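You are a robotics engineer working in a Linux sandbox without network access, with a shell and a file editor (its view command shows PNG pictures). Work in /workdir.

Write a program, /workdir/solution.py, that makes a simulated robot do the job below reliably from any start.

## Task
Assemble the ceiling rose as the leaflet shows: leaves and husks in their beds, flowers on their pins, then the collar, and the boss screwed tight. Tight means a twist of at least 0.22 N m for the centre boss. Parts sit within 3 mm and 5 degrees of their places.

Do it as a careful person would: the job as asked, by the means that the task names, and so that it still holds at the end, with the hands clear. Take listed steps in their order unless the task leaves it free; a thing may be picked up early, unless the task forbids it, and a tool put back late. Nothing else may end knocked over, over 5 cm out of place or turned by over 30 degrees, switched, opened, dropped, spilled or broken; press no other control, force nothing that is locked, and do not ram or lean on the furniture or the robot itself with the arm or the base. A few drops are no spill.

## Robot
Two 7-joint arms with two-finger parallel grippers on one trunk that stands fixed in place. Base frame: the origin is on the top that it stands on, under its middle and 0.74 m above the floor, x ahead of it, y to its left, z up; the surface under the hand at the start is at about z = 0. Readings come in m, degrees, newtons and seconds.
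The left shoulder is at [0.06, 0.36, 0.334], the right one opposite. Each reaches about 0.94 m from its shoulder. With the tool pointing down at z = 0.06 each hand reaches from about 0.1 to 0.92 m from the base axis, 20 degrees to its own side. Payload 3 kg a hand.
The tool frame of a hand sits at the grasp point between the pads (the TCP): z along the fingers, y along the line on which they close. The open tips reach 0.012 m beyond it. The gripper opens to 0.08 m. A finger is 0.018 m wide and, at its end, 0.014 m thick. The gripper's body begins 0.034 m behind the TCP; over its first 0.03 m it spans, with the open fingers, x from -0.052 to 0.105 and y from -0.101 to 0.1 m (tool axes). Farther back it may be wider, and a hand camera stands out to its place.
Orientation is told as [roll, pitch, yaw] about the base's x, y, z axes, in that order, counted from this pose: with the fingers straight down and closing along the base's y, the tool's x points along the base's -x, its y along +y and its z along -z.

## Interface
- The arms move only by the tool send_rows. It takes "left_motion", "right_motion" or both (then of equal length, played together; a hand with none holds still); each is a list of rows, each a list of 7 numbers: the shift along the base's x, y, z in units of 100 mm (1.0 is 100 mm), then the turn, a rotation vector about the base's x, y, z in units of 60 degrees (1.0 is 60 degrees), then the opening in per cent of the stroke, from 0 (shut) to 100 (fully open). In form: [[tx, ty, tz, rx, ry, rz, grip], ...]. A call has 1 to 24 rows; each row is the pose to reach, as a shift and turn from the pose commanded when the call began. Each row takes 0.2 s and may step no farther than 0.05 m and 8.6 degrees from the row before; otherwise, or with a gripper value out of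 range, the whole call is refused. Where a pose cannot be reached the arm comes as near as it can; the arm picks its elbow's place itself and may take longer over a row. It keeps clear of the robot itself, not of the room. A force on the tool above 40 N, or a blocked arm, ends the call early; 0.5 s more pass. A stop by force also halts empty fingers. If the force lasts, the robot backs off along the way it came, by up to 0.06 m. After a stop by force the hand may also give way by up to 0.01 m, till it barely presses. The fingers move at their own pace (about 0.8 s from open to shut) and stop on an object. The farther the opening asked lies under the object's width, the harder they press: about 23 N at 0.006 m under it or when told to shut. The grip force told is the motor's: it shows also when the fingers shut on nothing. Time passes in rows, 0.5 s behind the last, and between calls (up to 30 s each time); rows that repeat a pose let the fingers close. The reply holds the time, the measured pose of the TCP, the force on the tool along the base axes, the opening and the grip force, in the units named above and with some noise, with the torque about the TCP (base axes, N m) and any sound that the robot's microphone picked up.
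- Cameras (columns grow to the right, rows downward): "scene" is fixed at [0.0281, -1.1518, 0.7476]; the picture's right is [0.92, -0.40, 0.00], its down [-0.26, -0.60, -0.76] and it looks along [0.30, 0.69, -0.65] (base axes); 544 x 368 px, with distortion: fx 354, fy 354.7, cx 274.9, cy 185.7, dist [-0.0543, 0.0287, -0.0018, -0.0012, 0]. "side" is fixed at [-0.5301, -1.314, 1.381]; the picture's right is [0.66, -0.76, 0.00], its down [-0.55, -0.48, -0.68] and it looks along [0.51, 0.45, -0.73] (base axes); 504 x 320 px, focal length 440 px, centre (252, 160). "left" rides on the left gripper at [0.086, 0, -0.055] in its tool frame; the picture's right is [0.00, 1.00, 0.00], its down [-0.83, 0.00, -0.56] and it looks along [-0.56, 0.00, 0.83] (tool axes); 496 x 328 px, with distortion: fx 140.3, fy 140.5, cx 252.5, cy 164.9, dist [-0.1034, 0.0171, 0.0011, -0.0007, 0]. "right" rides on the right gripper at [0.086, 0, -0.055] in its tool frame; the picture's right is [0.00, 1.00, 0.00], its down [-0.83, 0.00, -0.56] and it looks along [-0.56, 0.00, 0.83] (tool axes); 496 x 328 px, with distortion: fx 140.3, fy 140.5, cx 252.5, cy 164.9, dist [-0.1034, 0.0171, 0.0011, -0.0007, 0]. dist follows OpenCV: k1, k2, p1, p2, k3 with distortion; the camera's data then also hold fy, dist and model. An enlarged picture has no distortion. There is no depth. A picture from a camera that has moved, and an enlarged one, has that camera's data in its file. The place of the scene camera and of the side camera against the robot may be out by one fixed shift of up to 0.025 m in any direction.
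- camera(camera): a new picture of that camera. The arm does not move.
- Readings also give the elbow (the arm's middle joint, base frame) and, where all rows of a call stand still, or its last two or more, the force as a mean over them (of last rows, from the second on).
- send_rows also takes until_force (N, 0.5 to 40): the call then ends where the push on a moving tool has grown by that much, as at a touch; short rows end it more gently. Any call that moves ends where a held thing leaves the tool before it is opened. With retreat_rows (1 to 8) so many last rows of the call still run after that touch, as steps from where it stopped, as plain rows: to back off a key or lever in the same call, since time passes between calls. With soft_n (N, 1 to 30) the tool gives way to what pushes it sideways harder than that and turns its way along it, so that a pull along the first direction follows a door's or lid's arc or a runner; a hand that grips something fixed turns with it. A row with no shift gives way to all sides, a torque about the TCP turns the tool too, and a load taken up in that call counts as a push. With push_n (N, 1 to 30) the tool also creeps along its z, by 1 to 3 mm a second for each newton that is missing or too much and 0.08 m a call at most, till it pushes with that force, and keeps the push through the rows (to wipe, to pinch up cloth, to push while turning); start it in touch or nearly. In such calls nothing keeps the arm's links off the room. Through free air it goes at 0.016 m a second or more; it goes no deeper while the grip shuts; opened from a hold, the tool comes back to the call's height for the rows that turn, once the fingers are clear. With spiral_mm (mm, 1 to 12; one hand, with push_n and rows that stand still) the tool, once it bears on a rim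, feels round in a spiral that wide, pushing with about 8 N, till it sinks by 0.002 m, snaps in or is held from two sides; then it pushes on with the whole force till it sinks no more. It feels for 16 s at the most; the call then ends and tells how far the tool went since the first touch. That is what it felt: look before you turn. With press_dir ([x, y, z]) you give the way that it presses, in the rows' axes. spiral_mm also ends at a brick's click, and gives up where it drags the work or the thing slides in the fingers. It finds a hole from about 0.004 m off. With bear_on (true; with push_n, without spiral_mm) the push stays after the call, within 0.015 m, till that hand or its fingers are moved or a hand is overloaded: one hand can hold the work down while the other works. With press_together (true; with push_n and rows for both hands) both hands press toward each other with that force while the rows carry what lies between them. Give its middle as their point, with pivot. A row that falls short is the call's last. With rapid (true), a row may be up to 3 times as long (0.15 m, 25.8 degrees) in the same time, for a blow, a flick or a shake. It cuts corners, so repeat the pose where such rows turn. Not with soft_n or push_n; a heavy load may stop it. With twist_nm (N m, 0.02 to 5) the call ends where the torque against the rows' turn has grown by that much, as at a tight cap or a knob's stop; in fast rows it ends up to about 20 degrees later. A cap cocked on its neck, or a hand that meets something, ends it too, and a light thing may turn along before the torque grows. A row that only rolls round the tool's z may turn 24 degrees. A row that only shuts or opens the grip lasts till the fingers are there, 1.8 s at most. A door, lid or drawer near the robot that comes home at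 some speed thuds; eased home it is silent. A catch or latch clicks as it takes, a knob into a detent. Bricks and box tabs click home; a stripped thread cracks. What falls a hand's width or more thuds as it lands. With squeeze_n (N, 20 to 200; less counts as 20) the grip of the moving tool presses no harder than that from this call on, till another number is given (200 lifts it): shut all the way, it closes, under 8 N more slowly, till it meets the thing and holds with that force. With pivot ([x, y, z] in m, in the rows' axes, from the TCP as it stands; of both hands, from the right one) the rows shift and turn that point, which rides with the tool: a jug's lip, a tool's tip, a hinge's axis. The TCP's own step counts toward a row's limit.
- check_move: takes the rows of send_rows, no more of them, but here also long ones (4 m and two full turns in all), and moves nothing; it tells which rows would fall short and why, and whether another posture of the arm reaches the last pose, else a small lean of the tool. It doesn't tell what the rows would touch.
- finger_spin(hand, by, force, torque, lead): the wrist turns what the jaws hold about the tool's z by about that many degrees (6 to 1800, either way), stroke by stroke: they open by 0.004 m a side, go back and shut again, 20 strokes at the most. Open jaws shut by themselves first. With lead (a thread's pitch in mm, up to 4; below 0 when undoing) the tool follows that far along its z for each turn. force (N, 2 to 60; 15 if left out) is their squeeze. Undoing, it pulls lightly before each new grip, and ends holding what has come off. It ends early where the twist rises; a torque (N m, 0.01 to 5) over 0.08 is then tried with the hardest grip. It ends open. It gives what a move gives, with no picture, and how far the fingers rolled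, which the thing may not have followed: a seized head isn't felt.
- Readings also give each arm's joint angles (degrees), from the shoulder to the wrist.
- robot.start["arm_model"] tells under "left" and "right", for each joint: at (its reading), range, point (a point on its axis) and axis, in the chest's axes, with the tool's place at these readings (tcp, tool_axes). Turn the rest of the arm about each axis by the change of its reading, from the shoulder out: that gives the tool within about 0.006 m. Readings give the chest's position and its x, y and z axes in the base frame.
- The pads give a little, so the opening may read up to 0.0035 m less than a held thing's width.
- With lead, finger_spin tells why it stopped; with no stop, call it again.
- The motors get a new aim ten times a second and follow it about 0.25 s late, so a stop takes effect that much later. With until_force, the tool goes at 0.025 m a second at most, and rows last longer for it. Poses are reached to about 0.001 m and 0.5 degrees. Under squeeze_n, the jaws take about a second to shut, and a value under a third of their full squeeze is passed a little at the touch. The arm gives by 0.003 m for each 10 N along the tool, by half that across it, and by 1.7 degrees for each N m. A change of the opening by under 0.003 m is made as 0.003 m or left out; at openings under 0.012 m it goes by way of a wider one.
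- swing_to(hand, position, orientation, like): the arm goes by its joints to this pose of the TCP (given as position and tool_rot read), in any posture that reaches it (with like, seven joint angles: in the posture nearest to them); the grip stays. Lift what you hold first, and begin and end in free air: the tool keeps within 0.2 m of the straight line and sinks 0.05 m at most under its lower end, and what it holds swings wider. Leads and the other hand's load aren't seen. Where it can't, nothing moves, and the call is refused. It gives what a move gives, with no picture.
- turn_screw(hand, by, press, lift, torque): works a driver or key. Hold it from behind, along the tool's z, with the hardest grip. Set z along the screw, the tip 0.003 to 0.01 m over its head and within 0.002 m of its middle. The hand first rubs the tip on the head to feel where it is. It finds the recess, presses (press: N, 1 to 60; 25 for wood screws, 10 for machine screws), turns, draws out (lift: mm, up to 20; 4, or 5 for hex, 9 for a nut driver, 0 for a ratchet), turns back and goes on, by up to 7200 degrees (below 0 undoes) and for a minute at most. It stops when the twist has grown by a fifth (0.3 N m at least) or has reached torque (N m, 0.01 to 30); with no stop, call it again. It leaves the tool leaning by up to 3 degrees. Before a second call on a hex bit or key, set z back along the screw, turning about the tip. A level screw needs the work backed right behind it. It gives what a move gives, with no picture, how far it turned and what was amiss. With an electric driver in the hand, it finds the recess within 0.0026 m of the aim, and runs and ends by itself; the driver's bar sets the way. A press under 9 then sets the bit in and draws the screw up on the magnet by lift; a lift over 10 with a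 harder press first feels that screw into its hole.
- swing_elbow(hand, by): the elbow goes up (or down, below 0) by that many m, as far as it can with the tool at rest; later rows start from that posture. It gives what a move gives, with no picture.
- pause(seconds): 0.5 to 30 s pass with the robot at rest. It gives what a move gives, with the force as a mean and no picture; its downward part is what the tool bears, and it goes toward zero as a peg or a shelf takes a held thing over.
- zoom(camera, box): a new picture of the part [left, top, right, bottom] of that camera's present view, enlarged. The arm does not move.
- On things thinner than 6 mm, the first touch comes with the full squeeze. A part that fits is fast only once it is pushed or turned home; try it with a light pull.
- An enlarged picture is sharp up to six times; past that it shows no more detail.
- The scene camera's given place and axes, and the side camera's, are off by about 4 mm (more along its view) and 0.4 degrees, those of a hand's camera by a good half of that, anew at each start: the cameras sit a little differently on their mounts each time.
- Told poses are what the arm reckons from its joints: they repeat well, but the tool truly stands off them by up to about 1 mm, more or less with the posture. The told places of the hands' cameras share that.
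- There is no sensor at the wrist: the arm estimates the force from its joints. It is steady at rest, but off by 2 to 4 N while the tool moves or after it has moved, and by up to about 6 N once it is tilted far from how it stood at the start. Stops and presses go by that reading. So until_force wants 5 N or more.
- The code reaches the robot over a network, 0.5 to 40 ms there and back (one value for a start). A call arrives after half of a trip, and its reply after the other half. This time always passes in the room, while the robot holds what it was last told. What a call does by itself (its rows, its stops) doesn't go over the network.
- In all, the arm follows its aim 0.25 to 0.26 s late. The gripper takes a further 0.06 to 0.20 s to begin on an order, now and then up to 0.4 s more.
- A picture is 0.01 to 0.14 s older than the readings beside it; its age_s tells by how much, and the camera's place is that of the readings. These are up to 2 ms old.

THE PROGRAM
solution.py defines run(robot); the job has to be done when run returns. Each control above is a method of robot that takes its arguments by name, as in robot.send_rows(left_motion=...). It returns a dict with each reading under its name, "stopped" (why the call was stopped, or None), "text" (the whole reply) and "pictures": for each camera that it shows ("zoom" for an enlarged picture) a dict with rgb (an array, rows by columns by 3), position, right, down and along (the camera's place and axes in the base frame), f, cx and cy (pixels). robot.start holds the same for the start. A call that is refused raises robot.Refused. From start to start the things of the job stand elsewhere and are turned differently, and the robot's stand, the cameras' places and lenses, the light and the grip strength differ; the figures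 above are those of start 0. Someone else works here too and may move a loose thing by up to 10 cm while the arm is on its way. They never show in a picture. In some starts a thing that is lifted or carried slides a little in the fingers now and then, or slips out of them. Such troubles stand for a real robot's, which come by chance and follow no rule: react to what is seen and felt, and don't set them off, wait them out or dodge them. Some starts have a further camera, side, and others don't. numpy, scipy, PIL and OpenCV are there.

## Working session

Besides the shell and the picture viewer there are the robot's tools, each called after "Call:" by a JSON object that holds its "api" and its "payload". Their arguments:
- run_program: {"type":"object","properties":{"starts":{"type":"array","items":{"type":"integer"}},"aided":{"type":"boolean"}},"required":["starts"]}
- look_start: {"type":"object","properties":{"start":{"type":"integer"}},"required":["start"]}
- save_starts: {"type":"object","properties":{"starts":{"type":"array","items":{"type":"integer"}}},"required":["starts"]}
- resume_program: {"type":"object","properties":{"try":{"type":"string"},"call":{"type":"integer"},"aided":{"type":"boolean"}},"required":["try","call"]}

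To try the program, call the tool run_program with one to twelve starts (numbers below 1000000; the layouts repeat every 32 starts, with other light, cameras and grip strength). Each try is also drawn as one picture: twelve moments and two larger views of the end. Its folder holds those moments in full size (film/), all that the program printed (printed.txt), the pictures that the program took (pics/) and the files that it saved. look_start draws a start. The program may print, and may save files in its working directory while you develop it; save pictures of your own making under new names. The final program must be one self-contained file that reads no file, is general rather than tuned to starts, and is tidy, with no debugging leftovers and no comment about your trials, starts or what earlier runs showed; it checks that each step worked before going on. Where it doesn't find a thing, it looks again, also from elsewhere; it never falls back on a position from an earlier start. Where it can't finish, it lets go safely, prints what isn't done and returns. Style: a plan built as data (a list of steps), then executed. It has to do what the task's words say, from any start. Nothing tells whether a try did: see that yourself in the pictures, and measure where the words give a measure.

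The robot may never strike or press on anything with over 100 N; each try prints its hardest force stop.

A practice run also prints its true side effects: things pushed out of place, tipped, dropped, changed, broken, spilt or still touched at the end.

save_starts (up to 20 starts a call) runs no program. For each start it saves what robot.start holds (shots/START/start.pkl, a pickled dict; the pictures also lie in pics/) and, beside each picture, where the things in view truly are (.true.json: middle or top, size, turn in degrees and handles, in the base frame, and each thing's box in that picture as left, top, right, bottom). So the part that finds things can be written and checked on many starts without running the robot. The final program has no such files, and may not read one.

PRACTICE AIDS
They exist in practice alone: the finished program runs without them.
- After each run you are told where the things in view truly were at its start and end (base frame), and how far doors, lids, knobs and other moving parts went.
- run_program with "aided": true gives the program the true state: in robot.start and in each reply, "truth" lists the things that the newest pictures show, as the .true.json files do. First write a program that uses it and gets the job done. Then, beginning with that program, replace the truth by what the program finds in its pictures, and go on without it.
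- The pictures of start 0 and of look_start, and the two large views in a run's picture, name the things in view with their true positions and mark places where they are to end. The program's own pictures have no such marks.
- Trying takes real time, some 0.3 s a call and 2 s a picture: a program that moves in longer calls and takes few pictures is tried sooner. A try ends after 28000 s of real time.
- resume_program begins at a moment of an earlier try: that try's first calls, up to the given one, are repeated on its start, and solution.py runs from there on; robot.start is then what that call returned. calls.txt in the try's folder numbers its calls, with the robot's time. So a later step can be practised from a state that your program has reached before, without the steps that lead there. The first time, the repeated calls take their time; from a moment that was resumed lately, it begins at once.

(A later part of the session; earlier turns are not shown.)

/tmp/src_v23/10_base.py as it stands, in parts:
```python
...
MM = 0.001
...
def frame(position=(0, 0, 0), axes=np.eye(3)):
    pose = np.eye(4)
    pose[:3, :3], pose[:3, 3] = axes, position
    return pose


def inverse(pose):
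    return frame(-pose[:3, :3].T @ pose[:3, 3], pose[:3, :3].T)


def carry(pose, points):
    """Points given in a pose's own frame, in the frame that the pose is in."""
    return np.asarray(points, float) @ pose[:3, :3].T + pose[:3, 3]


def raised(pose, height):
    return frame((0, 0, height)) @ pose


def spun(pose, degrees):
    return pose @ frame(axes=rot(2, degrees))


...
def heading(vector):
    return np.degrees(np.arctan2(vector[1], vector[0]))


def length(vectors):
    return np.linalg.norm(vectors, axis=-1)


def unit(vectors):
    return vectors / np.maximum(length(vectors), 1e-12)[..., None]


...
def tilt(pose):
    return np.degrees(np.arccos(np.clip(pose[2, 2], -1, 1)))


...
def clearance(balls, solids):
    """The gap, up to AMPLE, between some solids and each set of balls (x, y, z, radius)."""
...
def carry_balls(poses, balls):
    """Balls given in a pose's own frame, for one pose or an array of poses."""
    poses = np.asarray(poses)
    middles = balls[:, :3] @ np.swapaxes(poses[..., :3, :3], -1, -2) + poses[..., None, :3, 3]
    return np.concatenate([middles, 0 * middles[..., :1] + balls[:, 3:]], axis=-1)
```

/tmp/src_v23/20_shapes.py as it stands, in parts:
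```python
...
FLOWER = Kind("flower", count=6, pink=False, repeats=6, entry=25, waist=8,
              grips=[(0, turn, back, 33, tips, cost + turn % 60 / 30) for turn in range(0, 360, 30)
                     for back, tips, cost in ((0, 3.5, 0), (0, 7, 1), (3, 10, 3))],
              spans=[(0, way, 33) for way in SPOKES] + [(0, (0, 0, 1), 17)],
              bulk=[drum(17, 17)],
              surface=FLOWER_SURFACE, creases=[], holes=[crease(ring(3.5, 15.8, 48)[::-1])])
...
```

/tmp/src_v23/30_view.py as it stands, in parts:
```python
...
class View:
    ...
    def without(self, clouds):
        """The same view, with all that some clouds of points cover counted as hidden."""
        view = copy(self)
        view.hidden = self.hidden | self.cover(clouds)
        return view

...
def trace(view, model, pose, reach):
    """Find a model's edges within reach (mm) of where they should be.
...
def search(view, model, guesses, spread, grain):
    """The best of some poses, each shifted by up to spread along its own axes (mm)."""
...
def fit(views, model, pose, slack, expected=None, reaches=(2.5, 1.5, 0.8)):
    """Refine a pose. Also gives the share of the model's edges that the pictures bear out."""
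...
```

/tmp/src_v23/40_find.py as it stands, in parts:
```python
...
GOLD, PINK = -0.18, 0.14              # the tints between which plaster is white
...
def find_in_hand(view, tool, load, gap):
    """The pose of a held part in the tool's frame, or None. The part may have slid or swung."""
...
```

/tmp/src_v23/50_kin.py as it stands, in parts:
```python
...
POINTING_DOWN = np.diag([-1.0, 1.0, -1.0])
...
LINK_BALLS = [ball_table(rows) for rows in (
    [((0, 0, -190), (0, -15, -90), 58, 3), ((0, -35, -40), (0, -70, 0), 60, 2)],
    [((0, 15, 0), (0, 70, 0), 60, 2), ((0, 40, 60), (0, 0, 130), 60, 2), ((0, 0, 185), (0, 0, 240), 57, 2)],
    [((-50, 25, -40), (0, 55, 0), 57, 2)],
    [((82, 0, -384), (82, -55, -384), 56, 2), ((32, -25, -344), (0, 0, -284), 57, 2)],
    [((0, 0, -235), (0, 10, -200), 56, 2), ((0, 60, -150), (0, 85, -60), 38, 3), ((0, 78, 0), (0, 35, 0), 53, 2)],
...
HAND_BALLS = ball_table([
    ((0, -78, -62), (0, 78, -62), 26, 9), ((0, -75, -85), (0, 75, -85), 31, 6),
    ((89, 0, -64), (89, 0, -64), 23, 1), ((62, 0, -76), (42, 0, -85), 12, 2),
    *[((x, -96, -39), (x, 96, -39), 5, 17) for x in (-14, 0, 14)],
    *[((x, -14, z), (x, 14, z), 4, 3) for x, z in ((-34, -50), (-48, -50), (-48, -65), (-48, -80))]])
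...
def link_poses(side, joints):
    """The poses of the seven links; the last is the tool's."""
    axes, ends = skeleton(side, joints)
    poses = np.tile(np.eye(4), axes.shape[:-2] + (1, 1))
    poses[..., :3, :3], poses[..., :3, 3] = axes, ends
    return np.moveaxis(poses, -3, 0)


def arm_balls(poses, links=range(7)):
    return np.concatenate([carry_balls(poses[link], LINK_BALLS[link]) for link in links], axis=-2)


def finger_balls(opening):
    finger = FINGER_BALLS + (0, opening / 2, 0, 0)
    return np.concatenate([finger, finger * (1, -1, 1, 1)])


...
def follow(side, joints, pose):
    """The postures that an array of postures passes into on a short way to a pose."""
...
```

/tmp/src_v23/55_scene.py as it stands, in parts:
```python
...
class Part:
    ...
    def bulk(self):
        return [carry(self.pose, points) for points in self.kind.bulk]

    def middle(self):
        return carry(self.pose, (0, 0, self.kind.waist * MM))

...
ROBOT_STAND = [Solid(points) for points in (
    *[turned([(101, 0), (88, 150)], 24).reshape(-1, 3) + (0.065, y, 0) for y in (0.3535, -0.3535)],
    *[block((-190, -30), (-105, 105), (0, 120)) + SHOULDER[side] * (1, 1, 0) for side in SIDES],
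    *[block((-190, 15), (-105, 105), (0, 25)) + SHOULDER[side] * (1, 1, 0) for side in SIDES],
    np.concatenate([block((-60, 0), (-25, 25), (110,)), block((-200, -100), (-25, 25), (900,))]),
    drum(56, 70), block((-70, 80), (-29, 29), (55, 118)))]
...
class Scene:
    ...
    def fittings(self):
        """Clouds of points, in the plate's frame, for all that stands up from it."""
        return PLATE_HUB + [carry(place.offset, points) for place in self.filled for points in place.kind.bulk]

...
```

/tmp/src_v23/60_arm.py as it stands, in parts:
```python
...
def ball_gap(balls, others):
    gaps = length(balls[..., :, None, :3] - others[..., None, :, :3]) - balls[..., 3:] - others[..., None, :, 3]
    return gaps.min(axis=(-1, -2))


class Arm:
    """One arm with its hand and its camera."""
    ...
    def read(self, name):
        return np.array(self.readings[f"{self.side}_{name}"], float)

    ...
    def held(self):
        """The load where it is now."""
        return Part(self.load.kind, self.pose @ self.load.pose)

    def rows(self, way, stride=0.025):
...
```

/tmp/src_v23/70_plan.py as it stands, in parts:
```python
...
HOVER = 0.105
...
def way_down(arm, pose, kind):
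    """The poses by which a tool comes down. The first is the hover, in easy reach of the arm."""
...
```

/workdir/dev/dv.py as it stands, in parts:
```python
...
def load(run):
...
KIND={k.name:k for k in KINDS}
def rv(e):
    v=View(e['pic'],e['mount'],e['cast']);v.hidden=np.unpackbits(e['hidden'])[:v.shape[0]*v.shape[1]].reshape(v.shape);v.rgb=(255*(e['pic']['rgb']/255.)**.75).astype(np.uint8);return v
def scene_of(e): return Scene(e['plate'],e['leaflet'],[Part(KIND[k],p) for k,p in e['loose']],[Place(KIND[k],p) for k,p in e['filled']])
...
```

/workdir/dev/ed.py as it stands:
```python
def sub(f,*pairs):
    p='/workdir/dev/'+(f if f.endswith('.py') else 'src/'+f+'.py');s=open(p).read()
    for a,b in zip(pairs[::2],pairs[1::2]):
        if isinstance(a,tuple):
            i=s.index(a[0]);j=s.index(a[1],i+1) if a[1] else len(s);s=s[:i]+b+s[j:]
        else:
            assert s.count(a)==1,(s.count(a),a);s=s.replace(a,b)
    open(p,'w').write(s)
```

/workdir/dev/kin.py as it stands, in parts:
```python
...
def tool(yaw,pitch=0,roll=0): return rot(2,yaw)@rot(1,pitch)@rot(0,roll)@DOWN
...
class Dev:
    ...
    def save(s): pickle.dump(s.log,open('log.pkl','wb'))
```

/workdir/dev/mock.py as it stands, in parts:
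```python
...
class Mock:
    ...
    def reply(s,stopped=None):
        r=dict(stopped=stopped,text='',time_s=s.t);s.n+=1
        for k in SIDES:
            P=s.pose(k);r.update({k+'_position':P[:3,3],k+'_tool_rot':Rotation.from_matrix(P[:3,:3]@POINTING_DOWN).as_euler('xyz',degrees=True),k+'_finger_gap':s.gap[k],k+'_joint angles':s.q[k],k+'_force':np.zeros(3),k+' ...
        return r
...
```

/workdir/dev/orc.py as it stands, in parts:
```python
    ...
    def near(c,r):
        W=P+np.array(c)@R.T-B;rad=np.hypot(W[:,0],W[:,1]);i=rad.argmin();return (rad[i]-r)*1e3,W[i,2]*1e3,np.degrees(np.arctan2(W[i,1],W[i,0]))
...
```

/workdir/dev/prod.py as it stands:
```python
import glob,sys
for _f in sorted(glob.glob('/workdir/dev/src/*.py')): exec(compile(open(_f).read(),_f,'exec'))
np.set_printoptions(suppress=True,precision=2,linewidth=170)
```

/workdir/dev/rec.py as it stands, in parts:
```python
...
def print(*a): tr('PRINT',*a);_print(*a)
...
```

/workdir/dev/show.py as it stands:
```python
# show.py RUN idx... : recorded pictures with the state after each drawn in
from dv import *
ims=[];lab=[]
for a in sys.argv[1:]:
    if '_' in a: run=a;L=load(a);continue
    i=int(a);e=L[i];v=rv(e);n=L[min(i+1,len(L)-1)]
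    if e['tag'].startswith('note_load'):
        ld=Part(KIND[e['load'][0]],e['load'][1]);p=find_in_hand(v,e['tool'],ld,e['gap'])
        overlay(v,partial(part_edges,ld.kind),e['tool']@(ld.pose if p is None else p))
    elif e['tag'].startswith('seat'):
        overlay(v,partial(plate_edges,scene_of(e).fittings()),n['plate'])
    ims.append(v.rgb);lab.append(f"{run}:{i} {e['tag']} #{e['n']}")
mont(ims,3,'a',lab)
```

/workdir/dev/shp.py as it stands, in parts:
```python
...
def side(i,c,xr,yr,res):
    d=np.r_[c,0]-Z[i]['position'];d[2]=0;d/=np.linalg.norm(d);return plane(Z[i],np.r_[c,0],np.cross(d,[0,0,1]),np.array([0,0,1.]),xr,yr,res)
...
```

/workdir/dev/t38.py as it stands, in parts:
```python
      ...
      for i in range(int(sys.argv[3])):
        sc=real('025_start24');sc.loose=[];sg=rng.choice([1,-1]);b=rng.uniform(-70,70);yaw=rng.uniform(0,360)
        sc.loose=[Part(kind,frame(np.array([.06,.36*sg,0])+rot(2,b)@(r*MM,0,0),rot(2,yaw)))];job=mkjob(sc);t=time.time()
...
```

View /workdir/view/a.png

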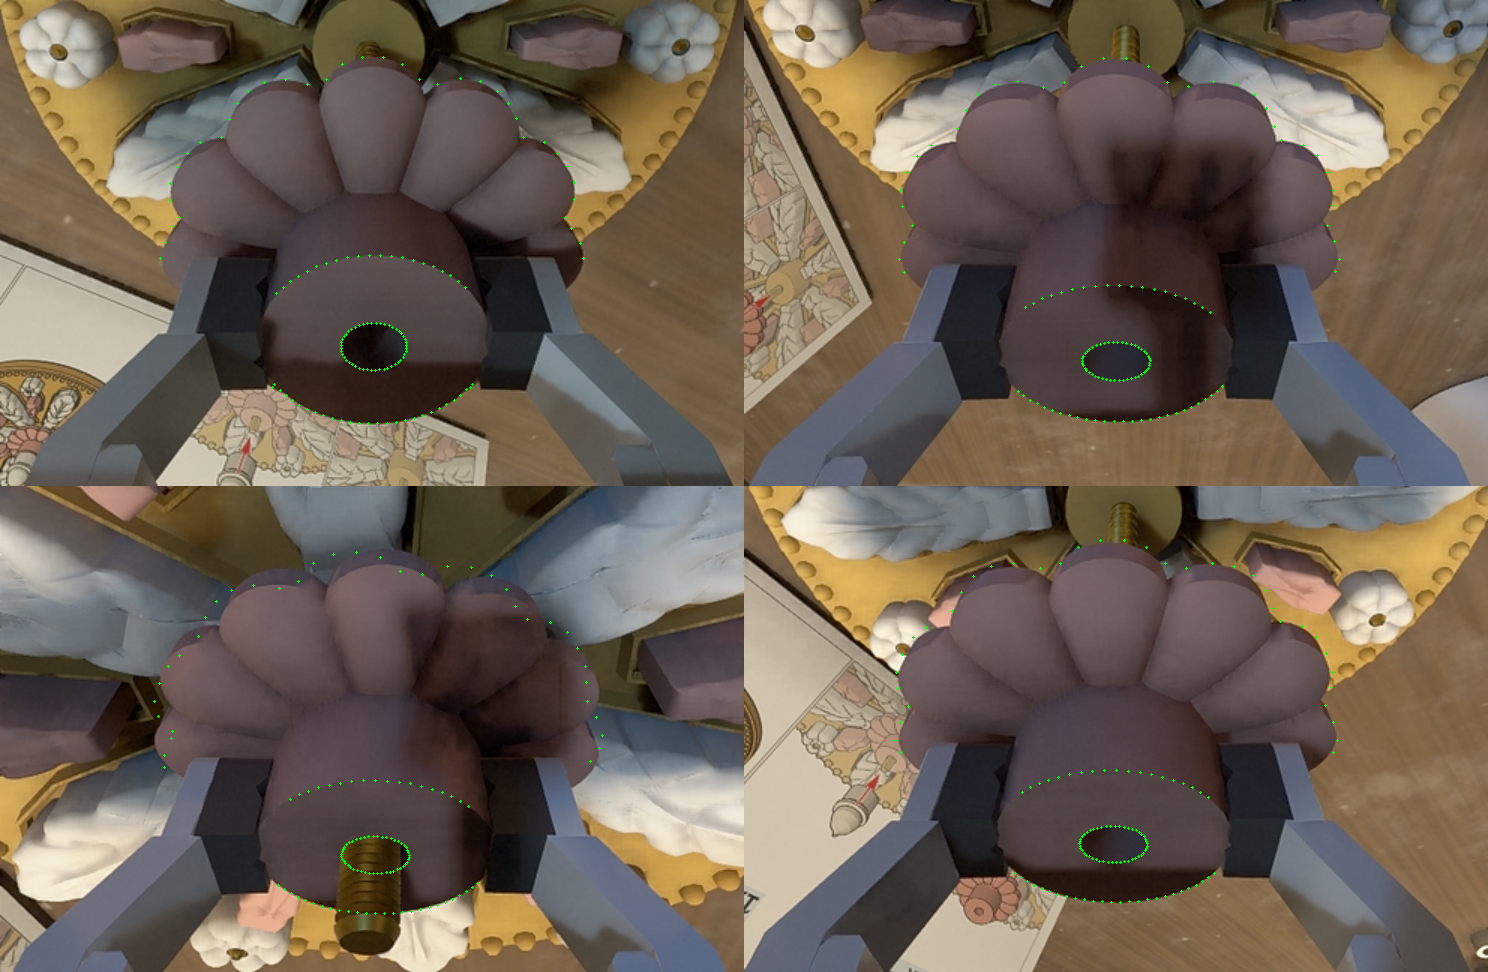

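```bash
cd /workdir/dev; export OMP_NUM_THREADS=1; for s in 119 114 104 99; do echo "--- $s"; grep -v REFUSED ../runs/027_start$s/trace.txt | grep -B10 "\(flower\|husk\) does not sit" | cut -c1-130; done; python - <<'EOF'
from dv import *
E=[]
for f in sorted(glob.glob('/workdir/runs/02[257]_*/log.pkl')):
    run=f.split('/')[-2];L=load(run)
    E+=[dict(e,run=run,i=i) for i,e in enumerate(L) if e['tag'].startswith('note_load') and e['load'][0] in ('flower','collar')]
pickle.dump(E,open('/tmp/held.pkl','wb'));print(len(E));print([t for t in E[0]['truth'] if 'flower' in t['name']][:1])
EOF
```

```text
--- 119
873s #550  shut 30.7 33.0
880s #555  plate p121 [-0.4  0.2 -0.   0. ]
880s #556  load p122 True [-0.   0.   1.1  0.  -0.2  1.1] gap 30.7
885s #560 send_rows stopped in row 10 (right hand): the force on the tool changed by as much as was asked; the comm []
887s #560  lower False [ 0.6 -0.1  4.1] F [-0.3  1.7  0.2]
887s #561  load p123 True [ 3.   0.2  1.8 -0.3 -2.5 14.9] gap 29.6
894s #566  plate p124 [-0.3  0.1 -0.   0. ]
894s #566  SEATED flower p124 [-0.2 -0.1 -0.  -0.  -0.   8.4] WRONG
902s #575  STRAY p127 3 flower [ 292.9 -122.1   29.5] -> [ 292.  -122.6   31.6] tilt 4 merit 0.46
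902s #575  SEATED flower p127 [-0.1  0.9  2.1  0.9  4.3 10.4] WRONG
902s #575 PRINT fit flower 5: a flower does not sit in its place
--- 114
925s #566  lower True [0.4 0.4 0.5] F [-0.4  0.8 -0.9]
926s #567  shut 29.6 30.8
932s #571  plate p112 [-1.2 -1.1  0.   0. ]
932s #572  load p113 True [-3.   0.8  0.4  2.7 -0.5  8.1] gap 29.6
939s #576  lower True [ 0.6 -0.5  1.7] F [ 1.7 -1.2  2.2]
939s #577  load p114 True [ 0.5 -0.1 -0.2 -0.1  0.5 -0. ] gap 29.6
944s #581  plate p115 [-1.9  2.4  0.  -0. ]
944s #581  SEATED flower p115 [ 1.1 -2.8  0.  -0.   0.   0.8] WRONG
956s #591  STRAY p118 3 flower [ 186.8 -290.3   29.5] -> [ 189.9 -292.1   30.8] tilt 1 merit 0.62
956s #591  SEATED flower p118 [ 3.1 -1.8  1.3 -0.8 -0.   0. ] WRONG
956s #591 PRINT fit flower 4: a flower does not sit in its place
--- 104
955s #607  lower True [ 0.1  0.3 -0.2] F [0.2 0.4 1.9]
956s #608  shut 30.7 39.2
964s #613  plate p124 [-2.1  0.6  0.  -0.2]
964s #614  load p125 True [-0.8  0.7  2.2  2.7  4.2  5. ] gap 30.099999999999998
970s #618  lower True [-0.   0.2  0.3] F [-0.8  1.1 -0.2]
970s #619  load p126 True [ 1.1  0.5 -1.4  4.6 -0.3  6.7] gap 30.099999999999998
977s #624  plate p127 [-0.4 -0.4 -0.   0. ]
977s #624  SEATED flower p127 [ 0.9  0.3  0.  -0.   0.   4. ] WRONG
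990s #634  STRAY p130 3 flower [415.3  79.1  29.5] -> [418.3  78.5  30.5] tilt 1 merit 0.68
990s #634  SEATED flower p130 [ 0.7  3.   1.  -0.1 -0.7  4.1] WRONG
990s #634 PRINT fit flower 6: a flower does not sit in its place
--- 99
579s #370  shut 17.8 31.1
584s #374  plate p78 [-0.6  1.4 -0.  -0. ]
584s #375  load p79 True [ 1.9  0.1 -1.8 -2.  -1.4 -5.4] gap 17.8
589s #379 send_rows stopped in row 12 (right hand): the force on the tool changed by as much as was asked; the comm []
592s #379  lower False [-0.3 -1.1  3. ] F [ 0.7 -0.6  0.2]
592s #380  load p80 True [-10.5   0.4  10.1  -5.3  18.7  -9.3] gap 17.8
597s #384  plate p81 [ 0.2 -0.2 -0.  -0. ]
597s #384  SEATED husk p81 [-6.5  1.   0.   0.   0.  -4.1] WRONG
608s #393  STRAY p84 3 husk [334.3 -27.3  32. ] -> [334.7 -25.4  33.4] tilt 9 merit 0.58
608s #393  SEATED husk p84 [-3.4  0.4  1.5 -0.9  8.7 -4.6] WRONG
608s #393 PRINT fit husk 5: a husk does not sit in its place
525
[{'name': 'plaster flower', 'centre': [0.127, -0.656, 0.008], 'size': [0.033, 0.033, 0.015], 'yaw': -104.0, 'tilt': 0, 'foot_top_z': [0.0, 0.015]}]
```

```bash
cd /workdir/dev; export OMP_NUM_THREADS=1; cat > t40.py <<'EOF'
from dv import *
import os,time
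if not os.path.exists('/tmp/plate.pkl'):
    E=[]
    for f in sorted(glob.glob('/workdir/runs/02[257]_*/log.pkl')):
        run=f.split('/')[-2];L=load(run)
        for i,e in enumerate(L[:-1]):
            if e['tag'].startswith(('seat','note_boss')):
                t=[t for t in e['truth'] if 'backplate' in t['name']]
                if not t or length(np.array(t[0]['centre'][:2])-e['plate'][:2,3])>.008: continue
                src=e if e['load'] or e['tag'].startswith('note_boss') else L[i-1]
                hide=Part(KIND[src['load'][0]],src['tool']@src['load'][1]).bulk() if src['load'] else []
                E.append(dict(e,run=run,i=i,truth=np.array(t[0]['centre'][:2]),hide=hide))
    pickle.dump(E,open('/tmp/plate.pkl','wb'))
E=pickle.load(open('/tmp/plate.pkl','rb'))
def job(e):
    v=rv(e).without(e['hide']);sc=scene_of(e);model=partial(plate_edges,sc.fittings());g=sc.plate;out=[]
    for start in (search(v,model,[g],(3,3,0),1.5),g,search(v,model,[g],(3,3,0),.75),search(v,model,[g],(3,3,0),.5)):
        p,s=fit([v],model,start,(3,3,0,0,0,.15),g,reaches=(1.5,1,.8));out.append((*((p[:2,3]-e['truth'])/MM),s))
    return out
if __name__=='__main__':
    from multiprocessing import Pool
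    R=np.array(Pool(2).map(job,E,20));np.save('/tmp/R.npy',R);err=length(R[...,:2]);print(len(E))
    for k in range(R.shape[1]): print(k,np.percentile(err[:,k],[50,90,99,100]),[(err[:,k]>t).sum() for t in (2,2.5,3)],np.percentile(R[:,k,2],[0,1,10,50]))
    for e,r,d in zip(E,R,err):
        if np.ptp(r[:,:2],axis=0).max()>1.2: print(e['run'],e['i'],len(e['filled']),d.round(1),r[:,2].round(2))
EOF
time python t40.py
```

```text
1474
0 [1.04 1.89 2.95 4.44] [np.int64(123), np.int64(31), np.int64(13)] [0.48 0.64 0.75 0.87]
1 [1.03 1.88 2.82 4.62] [np.int64(120), np.int64(26), np.int64(12)] [0.11 0.54 0.74 0.87]
2 [1.04 1.88 2.78 4.44] [np.int64(120), np.int64(28), np.int64(10)] [0.48 0.64 0.75 0.87]
3 [1.04 1.87 2.78 4.44] [np.int64(120), np.int64(28), np.int64(10)] [0.57 0.64 0.75 0.87]
022_start23 121 18 [4.1 1.1 1.1 1.1] [0.7  0.78 0.78 0.78]
022_start23 124 18 [1.3 4.1 1.3 1.3] [0.8  0.62 0.8  0.8 ]
022_start28 89 11 [2.8 0.3 2.8 2.8] [0.86 0.34 0.86 0.86]
022_start32 118 17 [3.6 0.9 0.9 0.9] [0.62 0.8  0.8  0.8 ]
022_start32 121 17 [1.1 4.  1.1 1.1] [0.8  0.65 0.81 0.81]
022_start33 43 4 [2.1 2.1 2.1 2.1] [0.91 0.38 0.91 0.91]
025_start101 30 1 [1.6 1.1 1.6 1.6] [0.87 0.25 0.87 0.87]
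025_start101 127 20 [1.4 3.9 1.4 1.4] [0.8  0.48 0.8  0.8 ]
025_start35 87 10 [1.8 1.8 1.8 1.8] [0.9  0.35 0.9  0.9 ]
025_start35 139 19 [2.6 0.9 2.6 2.6] [0.7  0.28 0.7  0.71]
027_start104 133 17 [1.5 1.9 1.5 1.5] [0.84 0.6  0.84 0.84]
027_start104 139 18 [4.4 1.4 4.4 4.4] [0.6  0.53 0.6  0.61]
027_start104 142 18 [1.6 4.6 1.6 1.6] [0.66 0.49 0.66 0.66]
027_start112 124 18 [3.4 0.2 0.2 0.2] [0.55 0.82 0.82 0.82]
027_start112 130 18 [0.1 2.5 0.2 0.1] [0.73 0.25 0.71 0.73]
027_start114 115 15 [4.4 1.9 4.4 4.4] [0.72 0.81 0.72 0.72]
027_start114 121 15 [1.7 4.6 1.7 1.7] [0.82 0.64 0.82 0.82]
027_start119 154 16 [3.9 2.2 3.9 3.9] [0.89 0.11 0.89 0.89]
027_start119 184 16 [1.1 2.1 1.1 1.1] [0.96 0.38 0.96 0.96]
027_start124 82 11 [2.3 0.9 2.3 2.3] [0.91 0.3  0.92 0.92]
027_start125 100 14 [2.  0.7 2.  0.7] [0.48 0.64 0.48 0.63]
027_start134 102 14 [2.  1.2 2.  2. ] [0.86 0.22 0.85 0.85]
027_start99 139 17 [1.4 1.3 1.4 1.4] [0.79 0.55 0.79 0.79]
real	2m18.063s
user	4m23.196s
sys	0m2.171s
```

```bash
cd /workdir/dev; export OMP_NUM_THREADS=1; python - <<'EOF'
from ed import sub
sub('40_find',("    pose, share = fit([view], model, search(view, model, guesses, (spread, spread, 0), 1.5),","    return pose if share > (0.55 if turn else 0.48)"),
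"""    near, far = [fit([view], model, start, (spread, spread, lift, lift / 30, lift / 30, turn + 0.15), guess,
                     reaches=(3, 2, 1.5, 1, 0.8) if lift else (1.5, 1, 0.8))
                 for start in (guess, search(view, model, guesses, (spread, spread, 0), 1.5 if turn else 0.75))]
    pose, share = far if turn or far[1] > near[1] + 0.1 else near
""")
EOF
cat > t41.py <<'EOF'
from dv import *
import prod
E=pickle.load(open('/tmp/held.pkl','rb'))
def variant(view, tool, load, gap, mode):
    ahead = unit(np.cross((0, 0, 1), tool[:3, 1]))
    hinge = frame(carry(tool, (0, 0, 6 * MM)), np.c_[ahead, -tool[:3, 1], np.cross(tool[:3, 1], ahead)])
    offset = inverse(hinge) @ tool @ load.pose
    model = partial(held_edges, load.kind, offset, gap)
    outline = partial(held_edges, replace(load.kind, creases=[]), offset, gap)
    rim = partial(held_edges, replace(load.kind, creases=[],holes=[]), offset, gap)
    P=find_in_hand(view,tool,load,gap)
    if P is None or mode==0: return P
    pose=tool@P@inverse(offset)
    guess = search(view, rim, [spun(pose@offset, turn)@inverse(offset) for turn in np.arange(-15, 15.1, 1.5)], (0,0,0), 1 if mode==1 else .6)
    pose = fit([view], model, guess, (3, 1, 1, 0.5, 2, 8), reaches=(1.2, 0.6))[0]
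    return inverse(tool)@pose@offset
def job(e):
    v=rv(e);ld=Part(KIND[e['load'][0]],e['load'][1]);out=[]
    at=Part(ld.kind,e['tool']@ld.pose).middle()
    t=[t for t in e['truth'] if 'flower' in t['name'] and length(np.array(t['centre'])-at)<.015]
    for m in range(3):
        P=variant(v,e['tool'],ld,e['gap'],m)
        if P is None: out.append((np.nan,)*3);continue
        W=e['tool']@P;n=360/ld.kind.repeats
        ref=t[0]['yaw'] if t else heading((e['tool']@ld.pose)[:,0])
        out.append(((heading(W[:,0])-ref+n/2)%n-n/2,length((Part(ld.kind,W).middle()-(t[0]['centre'] if t else at))[:2])/MM,tilt(W)-(t[0]['tilt'] if t else 0)))
    return bool(t),out
if __name__=='__main__':
    from multiprocessing import Pool
    X=Pool(2).map(job,E,20);T=np.array([x[0] for x in X]);R=np.array([x[1] for x in X])
    for k in range(3): print(k,T.sum(),np.isnan(R[:,k,0]).sum(),np.nanpercentile(abs(R[T,k]),[50,90,97,100],axis=0).T.round(1).tolist())
    for e,t,r in zip(E,T,R):
        if (t and np.nanmax(abs(r[:,0]),initial=0)>3) or np.ptp(r[:,0])>2: print(e['run'],e['i'],e['load'][0],t,e['tag'][10:16],round(e['gap']/MM,1),r[:,0].round(1),r[:,1].round(1),r[:,2].round(1))
EOF
time python t41.py
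```

```text
0 377 0 [[0.3, 0.7, 1.3, 11.9], [0.9, 1.7, 2.2, 3.8], [0.4, 0.8, 1.2, 4.1]]
1 377 0 [[0.3, 0.6, 0.9, 14.8], [0.9, 1.7, 2.2, 3.8], [0.4, 0.8, 1.0, 2.9]]
2 377 0 [[0.3, 0.6, 0.8, 14.0], [0.9, 1.7, 2.1, 3.8], [0.4, 0.8, 1.0, 2.9]]
022_start25 131 flower False seat<f 31.3 [-29.7  29.5  29.5] [1.2 1.2 1.2] [0.5 0.6 0.6]
022_start35 131 flower True insert 29.3 [ -1.6 -13.1   2.9] [1.5 2.4 1.5] [-0.3 -0.7 -0.3]
025_start102 125 flower True seat<f 29.4 [-3.5 -1.3 -1.3] [0.5 0.5 0.5] [-4.1 -1.6 -1.6]
025_start105 112 flower True seat<f 29.8 [-3.8 -1.  -1. ] [2.1 1.6 1.6] [-0.3 -0.4 -0.4]
025_start107 114 collar False seat<f 38.1 [-6.  -0.3 -0.3] [0.7 0.4 0.4] [0.2 0.1 0.1]
025_start12 106 flower True insert 29.3 [-0.4 -6.7  0.3] [0.6 0.4 0.6] [-0.5  0.4 -0.8]
025_start58 124 collar False seat<f 39.2 [-1.7  5.8  3.4] [1.4 0.5 0.3] [1.  0.6 0.3]
027_start104 125 flower True seat<f 30.1 [4.6 9.8 9.8] [1.6 0.2 0.2] [-0.2  0.9  0.9]
027_start104 126 flower True insert 30.1 [ -4.1 -14.8 -14. ] [1.  0.7 0.7] [-0.8  0.5  0.6]
027_start119 123 flower True insert 29.6 [-8.1 -7.9 -7.9] [3.  2.3 2.3] [2.3 2.9 2.9]
027_start119 196 collar False seat<f 38.1 [6.2 0.1 0.1] [0.9 0.3 0.3] [0.5 0.2 0.2]
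027_start119 202 collar False set_as 38.1 [13.4  6.   6. ] [1.1 0.4 0.4] [2.1 1.8 1.8]
027_start125 98 flower True seat<f 30.6 [-11.9  -0.4  -0.4] [1.4 1.2 1.2] [-0.8  0.9  0.9]
027_start127 121 collar False seat<f 38.1 [7.1 0.5 0.4] [0.5 1.8 1.7] [1.  0.3 0.3]
real	1m38.295s
user	3m8.872s
sys	0m0.719s
```

```bash
cd /workdir/dev; export OMP_NUM_THREADS=1; python - <<'EOF'
from ed import sub
sub('40_find',"""    pose = fit([view], model, guess, (3, 1, 1, 0.5, 2, 8), hinge, reaches=(2, 1.2, 0.6))[0]
""","""    pose = fit([view], model, guess, IN_HAND, hinge, reaches=(2, 1.2, 0.6))[0]
    guesses = [spun(pose @ offset, turn) @ inverse(offset) for turn in np.arange(-15, 16, 1.5)]
    pose = fit([view], model, search(view, model, guesses, (0, 0, 0), 0.6), IN_HAND, hinge, reaches=(1.2, 0.6))[0]
""","GOLD, PINK = ","IN_HAND = (3, 1, 1, 0.5, 2, 8)        # the slack of a part between the fingers\nGOLD, PINK = ")
EOF
sed -i 's/for m in range(3):/for m in (0,2):/; s/for k in range(3): print/for k in range(2): print/' t41.py; python t41.py; python show.py 027_start104 125 126 027_start119 122 123 027_start99 79 80
```

```text
0 377 0 [[0.3, 0.7, 1.2, 9.1], [0.9, 1.7, 2.2, 3.8], [0.4, 0.8, 1.1, 3.9]]
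1 377 0 [[0.3, 0.6, 0.8, 14.7], [0.9, 1.7, 2.1, 3.8], [0.4, 0.8, 1.1, 3.0]]
022_start25 131 flower False seat<f 31.3 [-29.7  29.5] [1.2 1.2] [0.4 0.6]
022_start35 131 flower True insert 29.3 [ 1.2 -6.7] [1.3 1.2] [-0.5  0.2]
025_start102 125 flower True seat<f 29.4 [-4.  -1.3] [0.5 0.5] [-3.9 -1.7]
025_start105 112 flower True seat<f 29.8 [-4.1 -1.6] [2.1 1.7] [-0.3 -0.1]
027_start104 125 flower True seat<f 30.1 [8.5 7.4] [0.9 0.8] [-0.4  1. ]
027_start104 126 flower True insert 30.1 [ -3.1 -14.7] [1.1 0.9] [-0.9  0.2]
027_start119 123 flower True insert 29.6 [ -9.1 -11. ] [3.4 2.8] [2.1 3. ]
027_start119 202 collar False set_as 38.1 [5.8 1. ] [0.6 1.1] [1.9 1.2]
```

View /workdir/view/a.png

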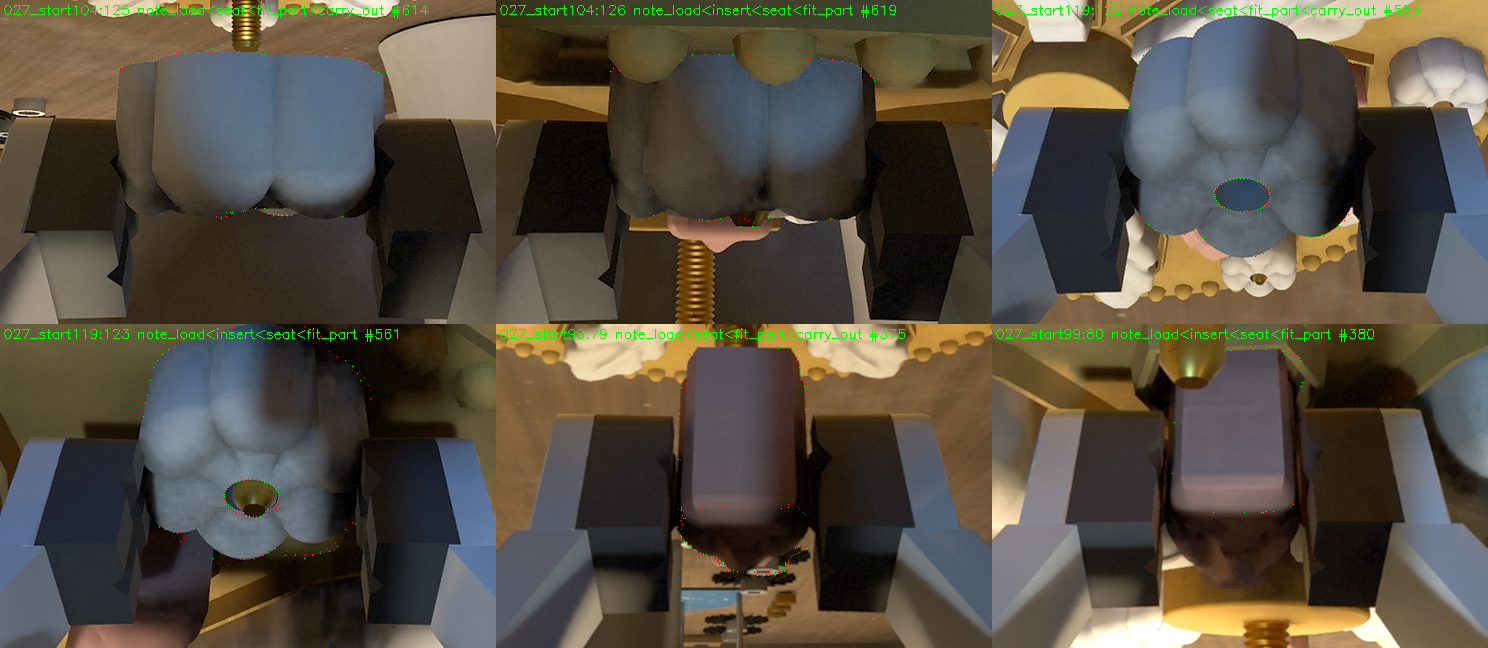

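```bash
cd /workdir/runs; for s in 99 125 114; do echo "--- $s"; grep -v "REFUSED\| part p" 027_start$s/trace.txt | grep -B1 "SHORT\|no free way" | grep -v "^--" | sed 's/hand would fall short//; s/the arm would meet//; s/degrees about the base axes//' | cut -c1-330; done; grep -B12 "no free way" 027_start104/trace.txt | cut -c1-200; grep -B8 "no free way" 027_start99/trace.txt | cut -c1-200
```

```text
--- 99
233s #137 == leaf left [245.4 364. ] -> [285.9 119.   21.5] pitch 30   cost 12.8
244s #143 SHORT left : row 5, 6, 7 (row 5:  the robot's body; short by 0.019 m and 0.0 degrees; another posture of the arm reaches the last pose) {'left': ([-124.2, 54.9, 94.7, 166.3, -46.4, 70.9, 56.3], [277.0, 373.0, 126.0])}
1039s #656 == flower left [  85.2 -235.2] -> [439.1  -3.4  21.5] pitch -30   cost 16.8
1053s #664 SHORT left : row 5, 6, 7 (row 5:  the robot's body; short by 0.021 m and 0.0 degrees; no clear posture reaches the last pose from here; it does with the tool turned by [-10.0, -9.0, 7.0] ) {'left': ([75.0, 20.7, 8.9, 127.6, 58.9, 25.1, -107.7], [108.0, -214.0, 126.0])}
1053s #664 == flower right [  87.2 -236.8] -> [ 480.  -147.6    0. ] pitch 60   cost 17.0
1065s #670 SHORT right : row 5, 6, 7 (row 5:  the robot's body; short by 0.012 m and 0.0 degrees; another posture of the arm reaches the last pose) {'right': ([39.2, 3.3, 15.8, 157.8, 10.2, 78.4, 4.8], [130.0, -198.0, 129.0])}
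1065s #670 == flower left [  85.8 -236.2] -> [439.1  -3.4  21.5] pitch -30   cost 21.8
1086s #680 SHORT left : row 5, 6, 7 (row 5:  the robot's body; short by 0.008 m and 0.0 degrees; no clear posture reaches the last pose from here; it does with the tool turned by [-3.0, 13.0, -8.0] ) {'left': ([37.6, 28.6, 44.4, 129.5, -97.5, 17.8, 88.6], [80.0, -206.0, 127.0])}
1086s #680 == flower right [  87.4 -236.5] -> [ 480.  -147.6    0. ] pitch 52   cost 17.9
1102s #693 SHORT right : row 1, 2, 3, 4 (row 1:  the robot's body; short by 0.021 m and 0.0 degrees; another posture of the arm reaches the last pose) {'right': ([87.6, -0.8, 3.3, 131.5, -9.2, 100.8, -9.0], [90.0, -42.0, 267.0])}
1102s #695 SHORT right : row 1, 2, 3, 4, 5, 6 (row 1:  the robot's body; short by 0.012 m and 0.0 degrees; another posture of the arm reaches the last pose) {'right': ([87.6, -0.8, 3.3, 131.5, -9.2, 100.8, -9.0], [90.0, -42.0, 267.0])}
1102s #695 PRINT fit flower 6: the right arm finds no free way
1102s #695 == flower left [  87.4 -236.5] -> [ 600.  -147.6    0. ] pitch 60   cost 21.7
1133s #703 SHORT left : row 5, 6, 7 (row 5:  the robot's body; short by 0.013 m and 0.0 degrees; another posture of the arm reaches the last pose) {'left': ([52.1, 23.5, 20.3, 129.6, 91.6, 45.9, 31.9], [130.0, -198.0, 128.0])}
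--- 125
834s #508 == flower right [ 102.1 -461.9] -> [ 395.4 -282.2   21.5] pitch 60   cost 15.2
842s #513 SHORT right : row 6, 7 (row 6:  the robot's body; short by 0.024 m and 0.0 degrees; another posture of the arm reaches the last pose) {'right': ([-53.2, 3.1, -30.9, 159.1, 8.7, 78.4, 1.4], [99.0, -519.0, 128.0])}
842s #513 == flower right [ 102.2 -461.5] -> [ 395.4 -282.2   21.5] pitch 60   cost 16.5
849s #518 SHORT right : row 5, 6, 7 (row 5:  the robot's body; short by 0.018 m and 0.0 degrees; another posture of the arm reaches the last pose) {'right': ([-32.9, 2.0, -11.8, 159.9, -9.8, 77.6, -3.6], [151.0, -496.0, 128.0])}
--- 114
275s #176 == leaf left [227.  157.5] -> [ 255.1 -303.5   21.5] pitch 0   cost 16.1
286s #187 SHORT left : row 4, 5, 6, 7 (row 4:  the robot's body; short by 0.012 m and 0.0 degrees; another posture of the arm reaches the last pose) {'left': ([-74.0, 28.5, 110.6, 170.2, -54.2, 32.7, -190.7], [242.0, 121.0, 124.0])}
894s #568 == flower left [ 255.8 -173.4] -> [293.4  78.2  21.5] pitch 0   cost 5.2
902s #572  part p118 [ 0.8  0.8 -0.1]
910s #577  lower True [ 0.   0.3 -0.1] F [0.3 0.7 0.5]
912s #578  shut 31.9 38.9
918s #582  plate p119 [1.4 0.5 0.  0. ]
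918s #583  load p120 True [-0.9  1.7  0.  -0.1 -0.6 -0.3] gap 31.9
922s #587 send_rows stopped in row 12 (left hand): the force on the tool changed by as much as was asked; the comma []
926s #587  lower False [0.1 0.2 1. ] F [-2.6  2.9  1.9]
926s #588  load p121 True [ 0.2 -0.2  0.1 -0.1 -0.1 -0. ] gap 31.9
930s #592  plate p122 [-0.1 -0.5  0.   0.1]
930s #592  SEATED flower p122 [ 0.  -0.2  0.   0.  -0.   0.1] 
930s #592 == flower left [653.2 -94.4] -> [417.7  77.9  21.5] pitch 30   cost 9.4
935s #594 PRINT fit flower 6: the left arm finds no free way
1097s #685 REFUSED swing_to it found no way there; nothing moved [ 68.1  -4.6  23.1 142.7  -7.8  92.7  -8.8]
1100s #687 REFUSED swing_to it found no way there; nothing moved [ 68.1  -4.6  23.1 142.7  -7.8  92.7  -8.8]
1100s #688 REFUSED swing_to it found no way there; nothing moved [ 68.1  -4.6  23.1 142.7  -7.8  92.7  -8.8]
1100s #689 REFUSED swing_to it found no way there; nothing moved [ 65.8  -1.   25.4 131.7  -9.2 100.5  -9.2]
1102s #692 REFUSED swing_to it found no way there; nothing moved [ 68.1  -4.6  23.1 142.7  -7.8  92.7  -8.8]
1102s #693 SHORT right hand would fall short: row 1, 2, 3, 4 (row 1: the arm would meet the robot's body; short by 0.021 m and 0.0 degrees; another posture of the arm reaches the last pose) {'right': 
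1102s #694 REFUSED swing_to it found no way there; nothing moved [ 68.1  -4.6  23.1 142.7  -7.8  92.7  -8.8]
1102s #695 SHORT right hand would fall short: row 1, 2, 3, 4, 5, 6 (row 1: the arm would meet the robot's body; short by 0.012 m and 0.0 degrees; another posture of the arm reaches the last pose) {'ri
1102s #695 PRINT fit flower 6: the right arm finds no free way
```

```bash
cd /workdir/dev; export OMP_NUM_THREADS=1; cat > t42.py <<'EOF'
from dv import *
import re
own=np.concatenate([[l]*len(LINK_BALLS[l]) for l in range(2,7)]+[[7]*len(HAND_BALLS)])
def report(side,q):
    P=link_poses(side,q);outer=np.concatenate([arm_balls(P,range(2,7)),carry_balls(P[6],HAND_BALLS)]);col=arm_balls(P,range(2))
    s=''
    for l in range(4,8):
        b=outer[own==l];g=[clearance(b,[S])/MM for S in ROBOT_STAND]
        s+=f' L{l}: stand{np.argmin(g)} {min(g):3.0f} col {ball_gap(b,col[:5])/MM:3.0f},{ball_gap(b,col[5:9])/MM:3.0f} |'
    g=[clearance(carry_balls(P[6],finger_balls(.053)),[S])/MM for S in ROBOT_STAND]
    return s+f' F{np.argmin(g)} {min(g):.0f}'
for f in sorted(glob.glob('../runs/02[57]_*/trace.txt')):
    if '025_start24' in f: continue
    T=open(f).read().split('\n');last=None
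    for l in T:
        m=re.search(r'== (\w+) \w+ \[ *(\S+) +(\S+?) *\]',l)
        if m: last=m
        m=re.search(r"SHORT.*\(row (\d).*short by ([\d.]+) m.*(\{.*\})",l)
        if m and int(m[1])>2:
            (side,(q,p)),=eval(m[3]).items();H=link_poses(side,np.array(q))[6];arm=Arm(None,side,{});pose=raised(H,-HOVER)
            for _ in range(9): pose=frame((H-way_down(arm,pose,FLOWER)[0])[:3,3])@pose
            W=way_down(arm,pose,FLOWER);arm.readings={side+'_position':H[:3,3],side+'_tool_rot':Rotation.from_matrix(H[:3,:3]@POINTING_DOWN).as_euler('xyz',degrees=True)}
            R=np.array(arm.rows(W)[side+'_motion'])[:,:3]/10;k=int(m[1])-1
            stop=frame(R[k]-unit(R[k]-R[k-1])*float(m[2]))@H;qq=follow(side,[q],stop)[0][0]
            print(f[8:20],last[1],side[0],f'{(stop-pose)[2,3]/MM:3.0f} q4 {qq[3]:.0f}',report(side,qq))
EOF
python t42.py
```

```text
025_start102 leaf r  39 q4 108  L4: stand0  25 col 338,216 | L5: stand0  25 col 448,390 | L6: stand0  25 col 477,444 | L7: stand0   8 col 460,444 | F0 25
025_start102 flower l  44 q4 86  L4: stand0  25 col 344,242 | L5: stand0  25 col 506,440 | L6: stand0  25 col 603,548 | L7: stand1  10 col 545,515 | F1 10
025_start35/ leaf l  43 q4 169  L4: stand0  25 col  87, 83 | L5: stand0  25 col  61,142 | L6: stand0  25 col 127,194 | L7: stand0  25 col  72,157 | F0 25
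025_start35/ flower l  52 q4 123  L4: stand0  25 col 263,190 | L5: stand0  25 col 360,346 | L6: stand0  25 col 447,446 | L7: stand1  14 col 414,443 | F1 3
025_start35/ flower r  39 q4 167  L4: stand0  25 col 148, 90 | L5: stand0  25 col 138,145 | L6: stand0  25 col 138,203 | L7: stand1  23 col  61,128 | F1 10
027_start114 leaf l  57 q4 171  L4: stand0  25 col  77, 80 | L5: stand0  25 col  55,137 | L6: stand0  25 col 133,205 | L7: stand0  25 col 154,223 | F0 25
027_start125 flower r  24 q4 164  L4: stand0  25 col 144, 98 | L5: stand0  25 col 135,169 | L6: stand0  25 col 126,217 | L7: stand3  18 col  44,138 | F1 1
027_start125 flower r  40 q4 165  L4: stand0  25 col 129, 93 | L5: stand0  25 col 138,160 | L6: stand0  25 col 116,197 | L7: stand1  24 col  47,130 | F1 0
027_start99/ leaf l  42 q4 170  L4: stand0  25 col  86, 81 | L5: stand0  25 col  59,139 | L6: stand0  25 col 123,189 | L7: stand0  25 col  65,153 | F0 25
027_start99/ flower l  45 q4 122  L4: stand0  25 col 269,192 | L5: stand0  25 col 374,351 | L6: stand0  25 col 448,447 | L7: stand1  12 col 417,446 | F1 1
027_start99/ flower r  35 q4 163  L4: stand0  25 col 163,100 | L5: stand0  25 col 157,159 | L6: stand0  25 col 142,205 | L7: stand0  25 col  66,123 | F1 3
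027_start99/ flower l  32 q4 120  L4: stand0  25 col 264,196 | L5: stand0  25 col 318,337 | L6: stand0  25 col 402,425 | L7: stand3   4 col 411,471 | F1 5
027_start99/ flower l  36 q4 121  L4: stand0  25 col 251,194 | L5: stand0  25 col 369,353 | L6: stand0  25 col 386,418 | L7: stand0  25 col 398,446 | F1 4
```

```bash
cd /workdir/dev && ls && wc -l src/*.py && awk 'length>119' src/*.py && cat build.sh && diff -r src /tmp/src_v23
```

```text
ba.py
body.py
build.sh
crop.py
dv.py
ed.py
exp1.py
exp10.py
exp11.py
exp12.py
exp13.py
exp14.py
exp2.py
exp3.py
exp4.py
exp5.py
exp6.py
exp7.py
exp8.py
exp9.py
guard.py
kin.py
l2.py
layout.py
layouts.txt
lg.py
mkres.py
mock.py
mont.py
montage.py
orc.py
orc2.py
plantest.py
plate_cams.pkl
platefit.py
prod.py
rec.py
refine.py
refplate.py
res.py
shapefit.py
show.py
shp.py
smoke.py
src
t1.py
t10.py
t11.py
t12.py
t13.py
t14.py
t15.py
t16.py
t17.py
t18.py
t19.py
t2.py
t20.py
t21.py
t22.py
t23.py
t24.py
t25.py
t26.py
t27.py
t28.py
t29.py
t3.py
t30.py
t31.py
t32.py
t33.py
t34.py
t35.py
t36.py
t37.py
t38.py
t39.py
t4.py
t40.py
t41.py
t42.py
t5.py
t6.py
t7.py
t8.py
t9.py
vt.py
  139 src/10_base.py
  170 src/20_shapes.py
  242 src/30_view.py
  246 src/40_find.py
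  131 src/50_kin.py
  131 src/55_scene.py
  174 src/60_arm.py
  273 src/70_plan.py
  422 src/80_job.py
   56 src/90_run.py
 1984 total
#!/bin/bash
# build.sh [extra files appended for development]
cd /workdir/dev; cat src/*.py "$@" > ../solution.py; python -m py_compile ../solution.py && rm -rf ../__pycache__; wc -l ../solution.py
diff -r src/40_find.py /tmp/src_v23/40_find.py
4d3
< IN_HAND = (3, 1, 1, 0.5, 2, 8)        # the slack of a part between the fingers
38,41c37,39
<     near, far = [fit([view], model, start, (spread, spread, lift, lift / 30, lift / 30, turn + 0.15), guess,
<                      reaches=(3, 2, 1.5, 1, 0.8) if lift else (1.5, 1, 0.8))
<                  for start in (guess, search(view, model, guesses, (spread, spread, 0), 1.5 if turn else 0.75))]
<     pose, share = far if turn or far[1] > near[1] + 0.1 else near
---
>     pose, share = fit([view], model, search(view, model, guesses, (spread, spread, 0), 1.5),
>                       (spread, spread, lift, lift / 30, lift / 30, turn + 0.15), guess,
>                       reaches=(3, 2, 1.5, 1, 0.8) if lift else (1.5, 1, 0.8))
233,235c231
<     pose = fit([view], model, guess, IN_HAND, hinge, reaches=(2, 1.2, 0.6))[0]
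<     guesses = [spun(pose @ offset, turn) @ inverse(offset) for turn in np.arange(-15, 16, 1.5)]
<     pose = fit([view], model, search(view, model, guesses, (0, 0, 0), 0.6), IN_HAND, hinge, reaches=(1.2, 0.6))[0]
---
>     pose = fit([view], model, guess, (3, 1, 1, 0.5, 2, 8), hinge, reaches=(2, 1.2, 0.6))[0]
```

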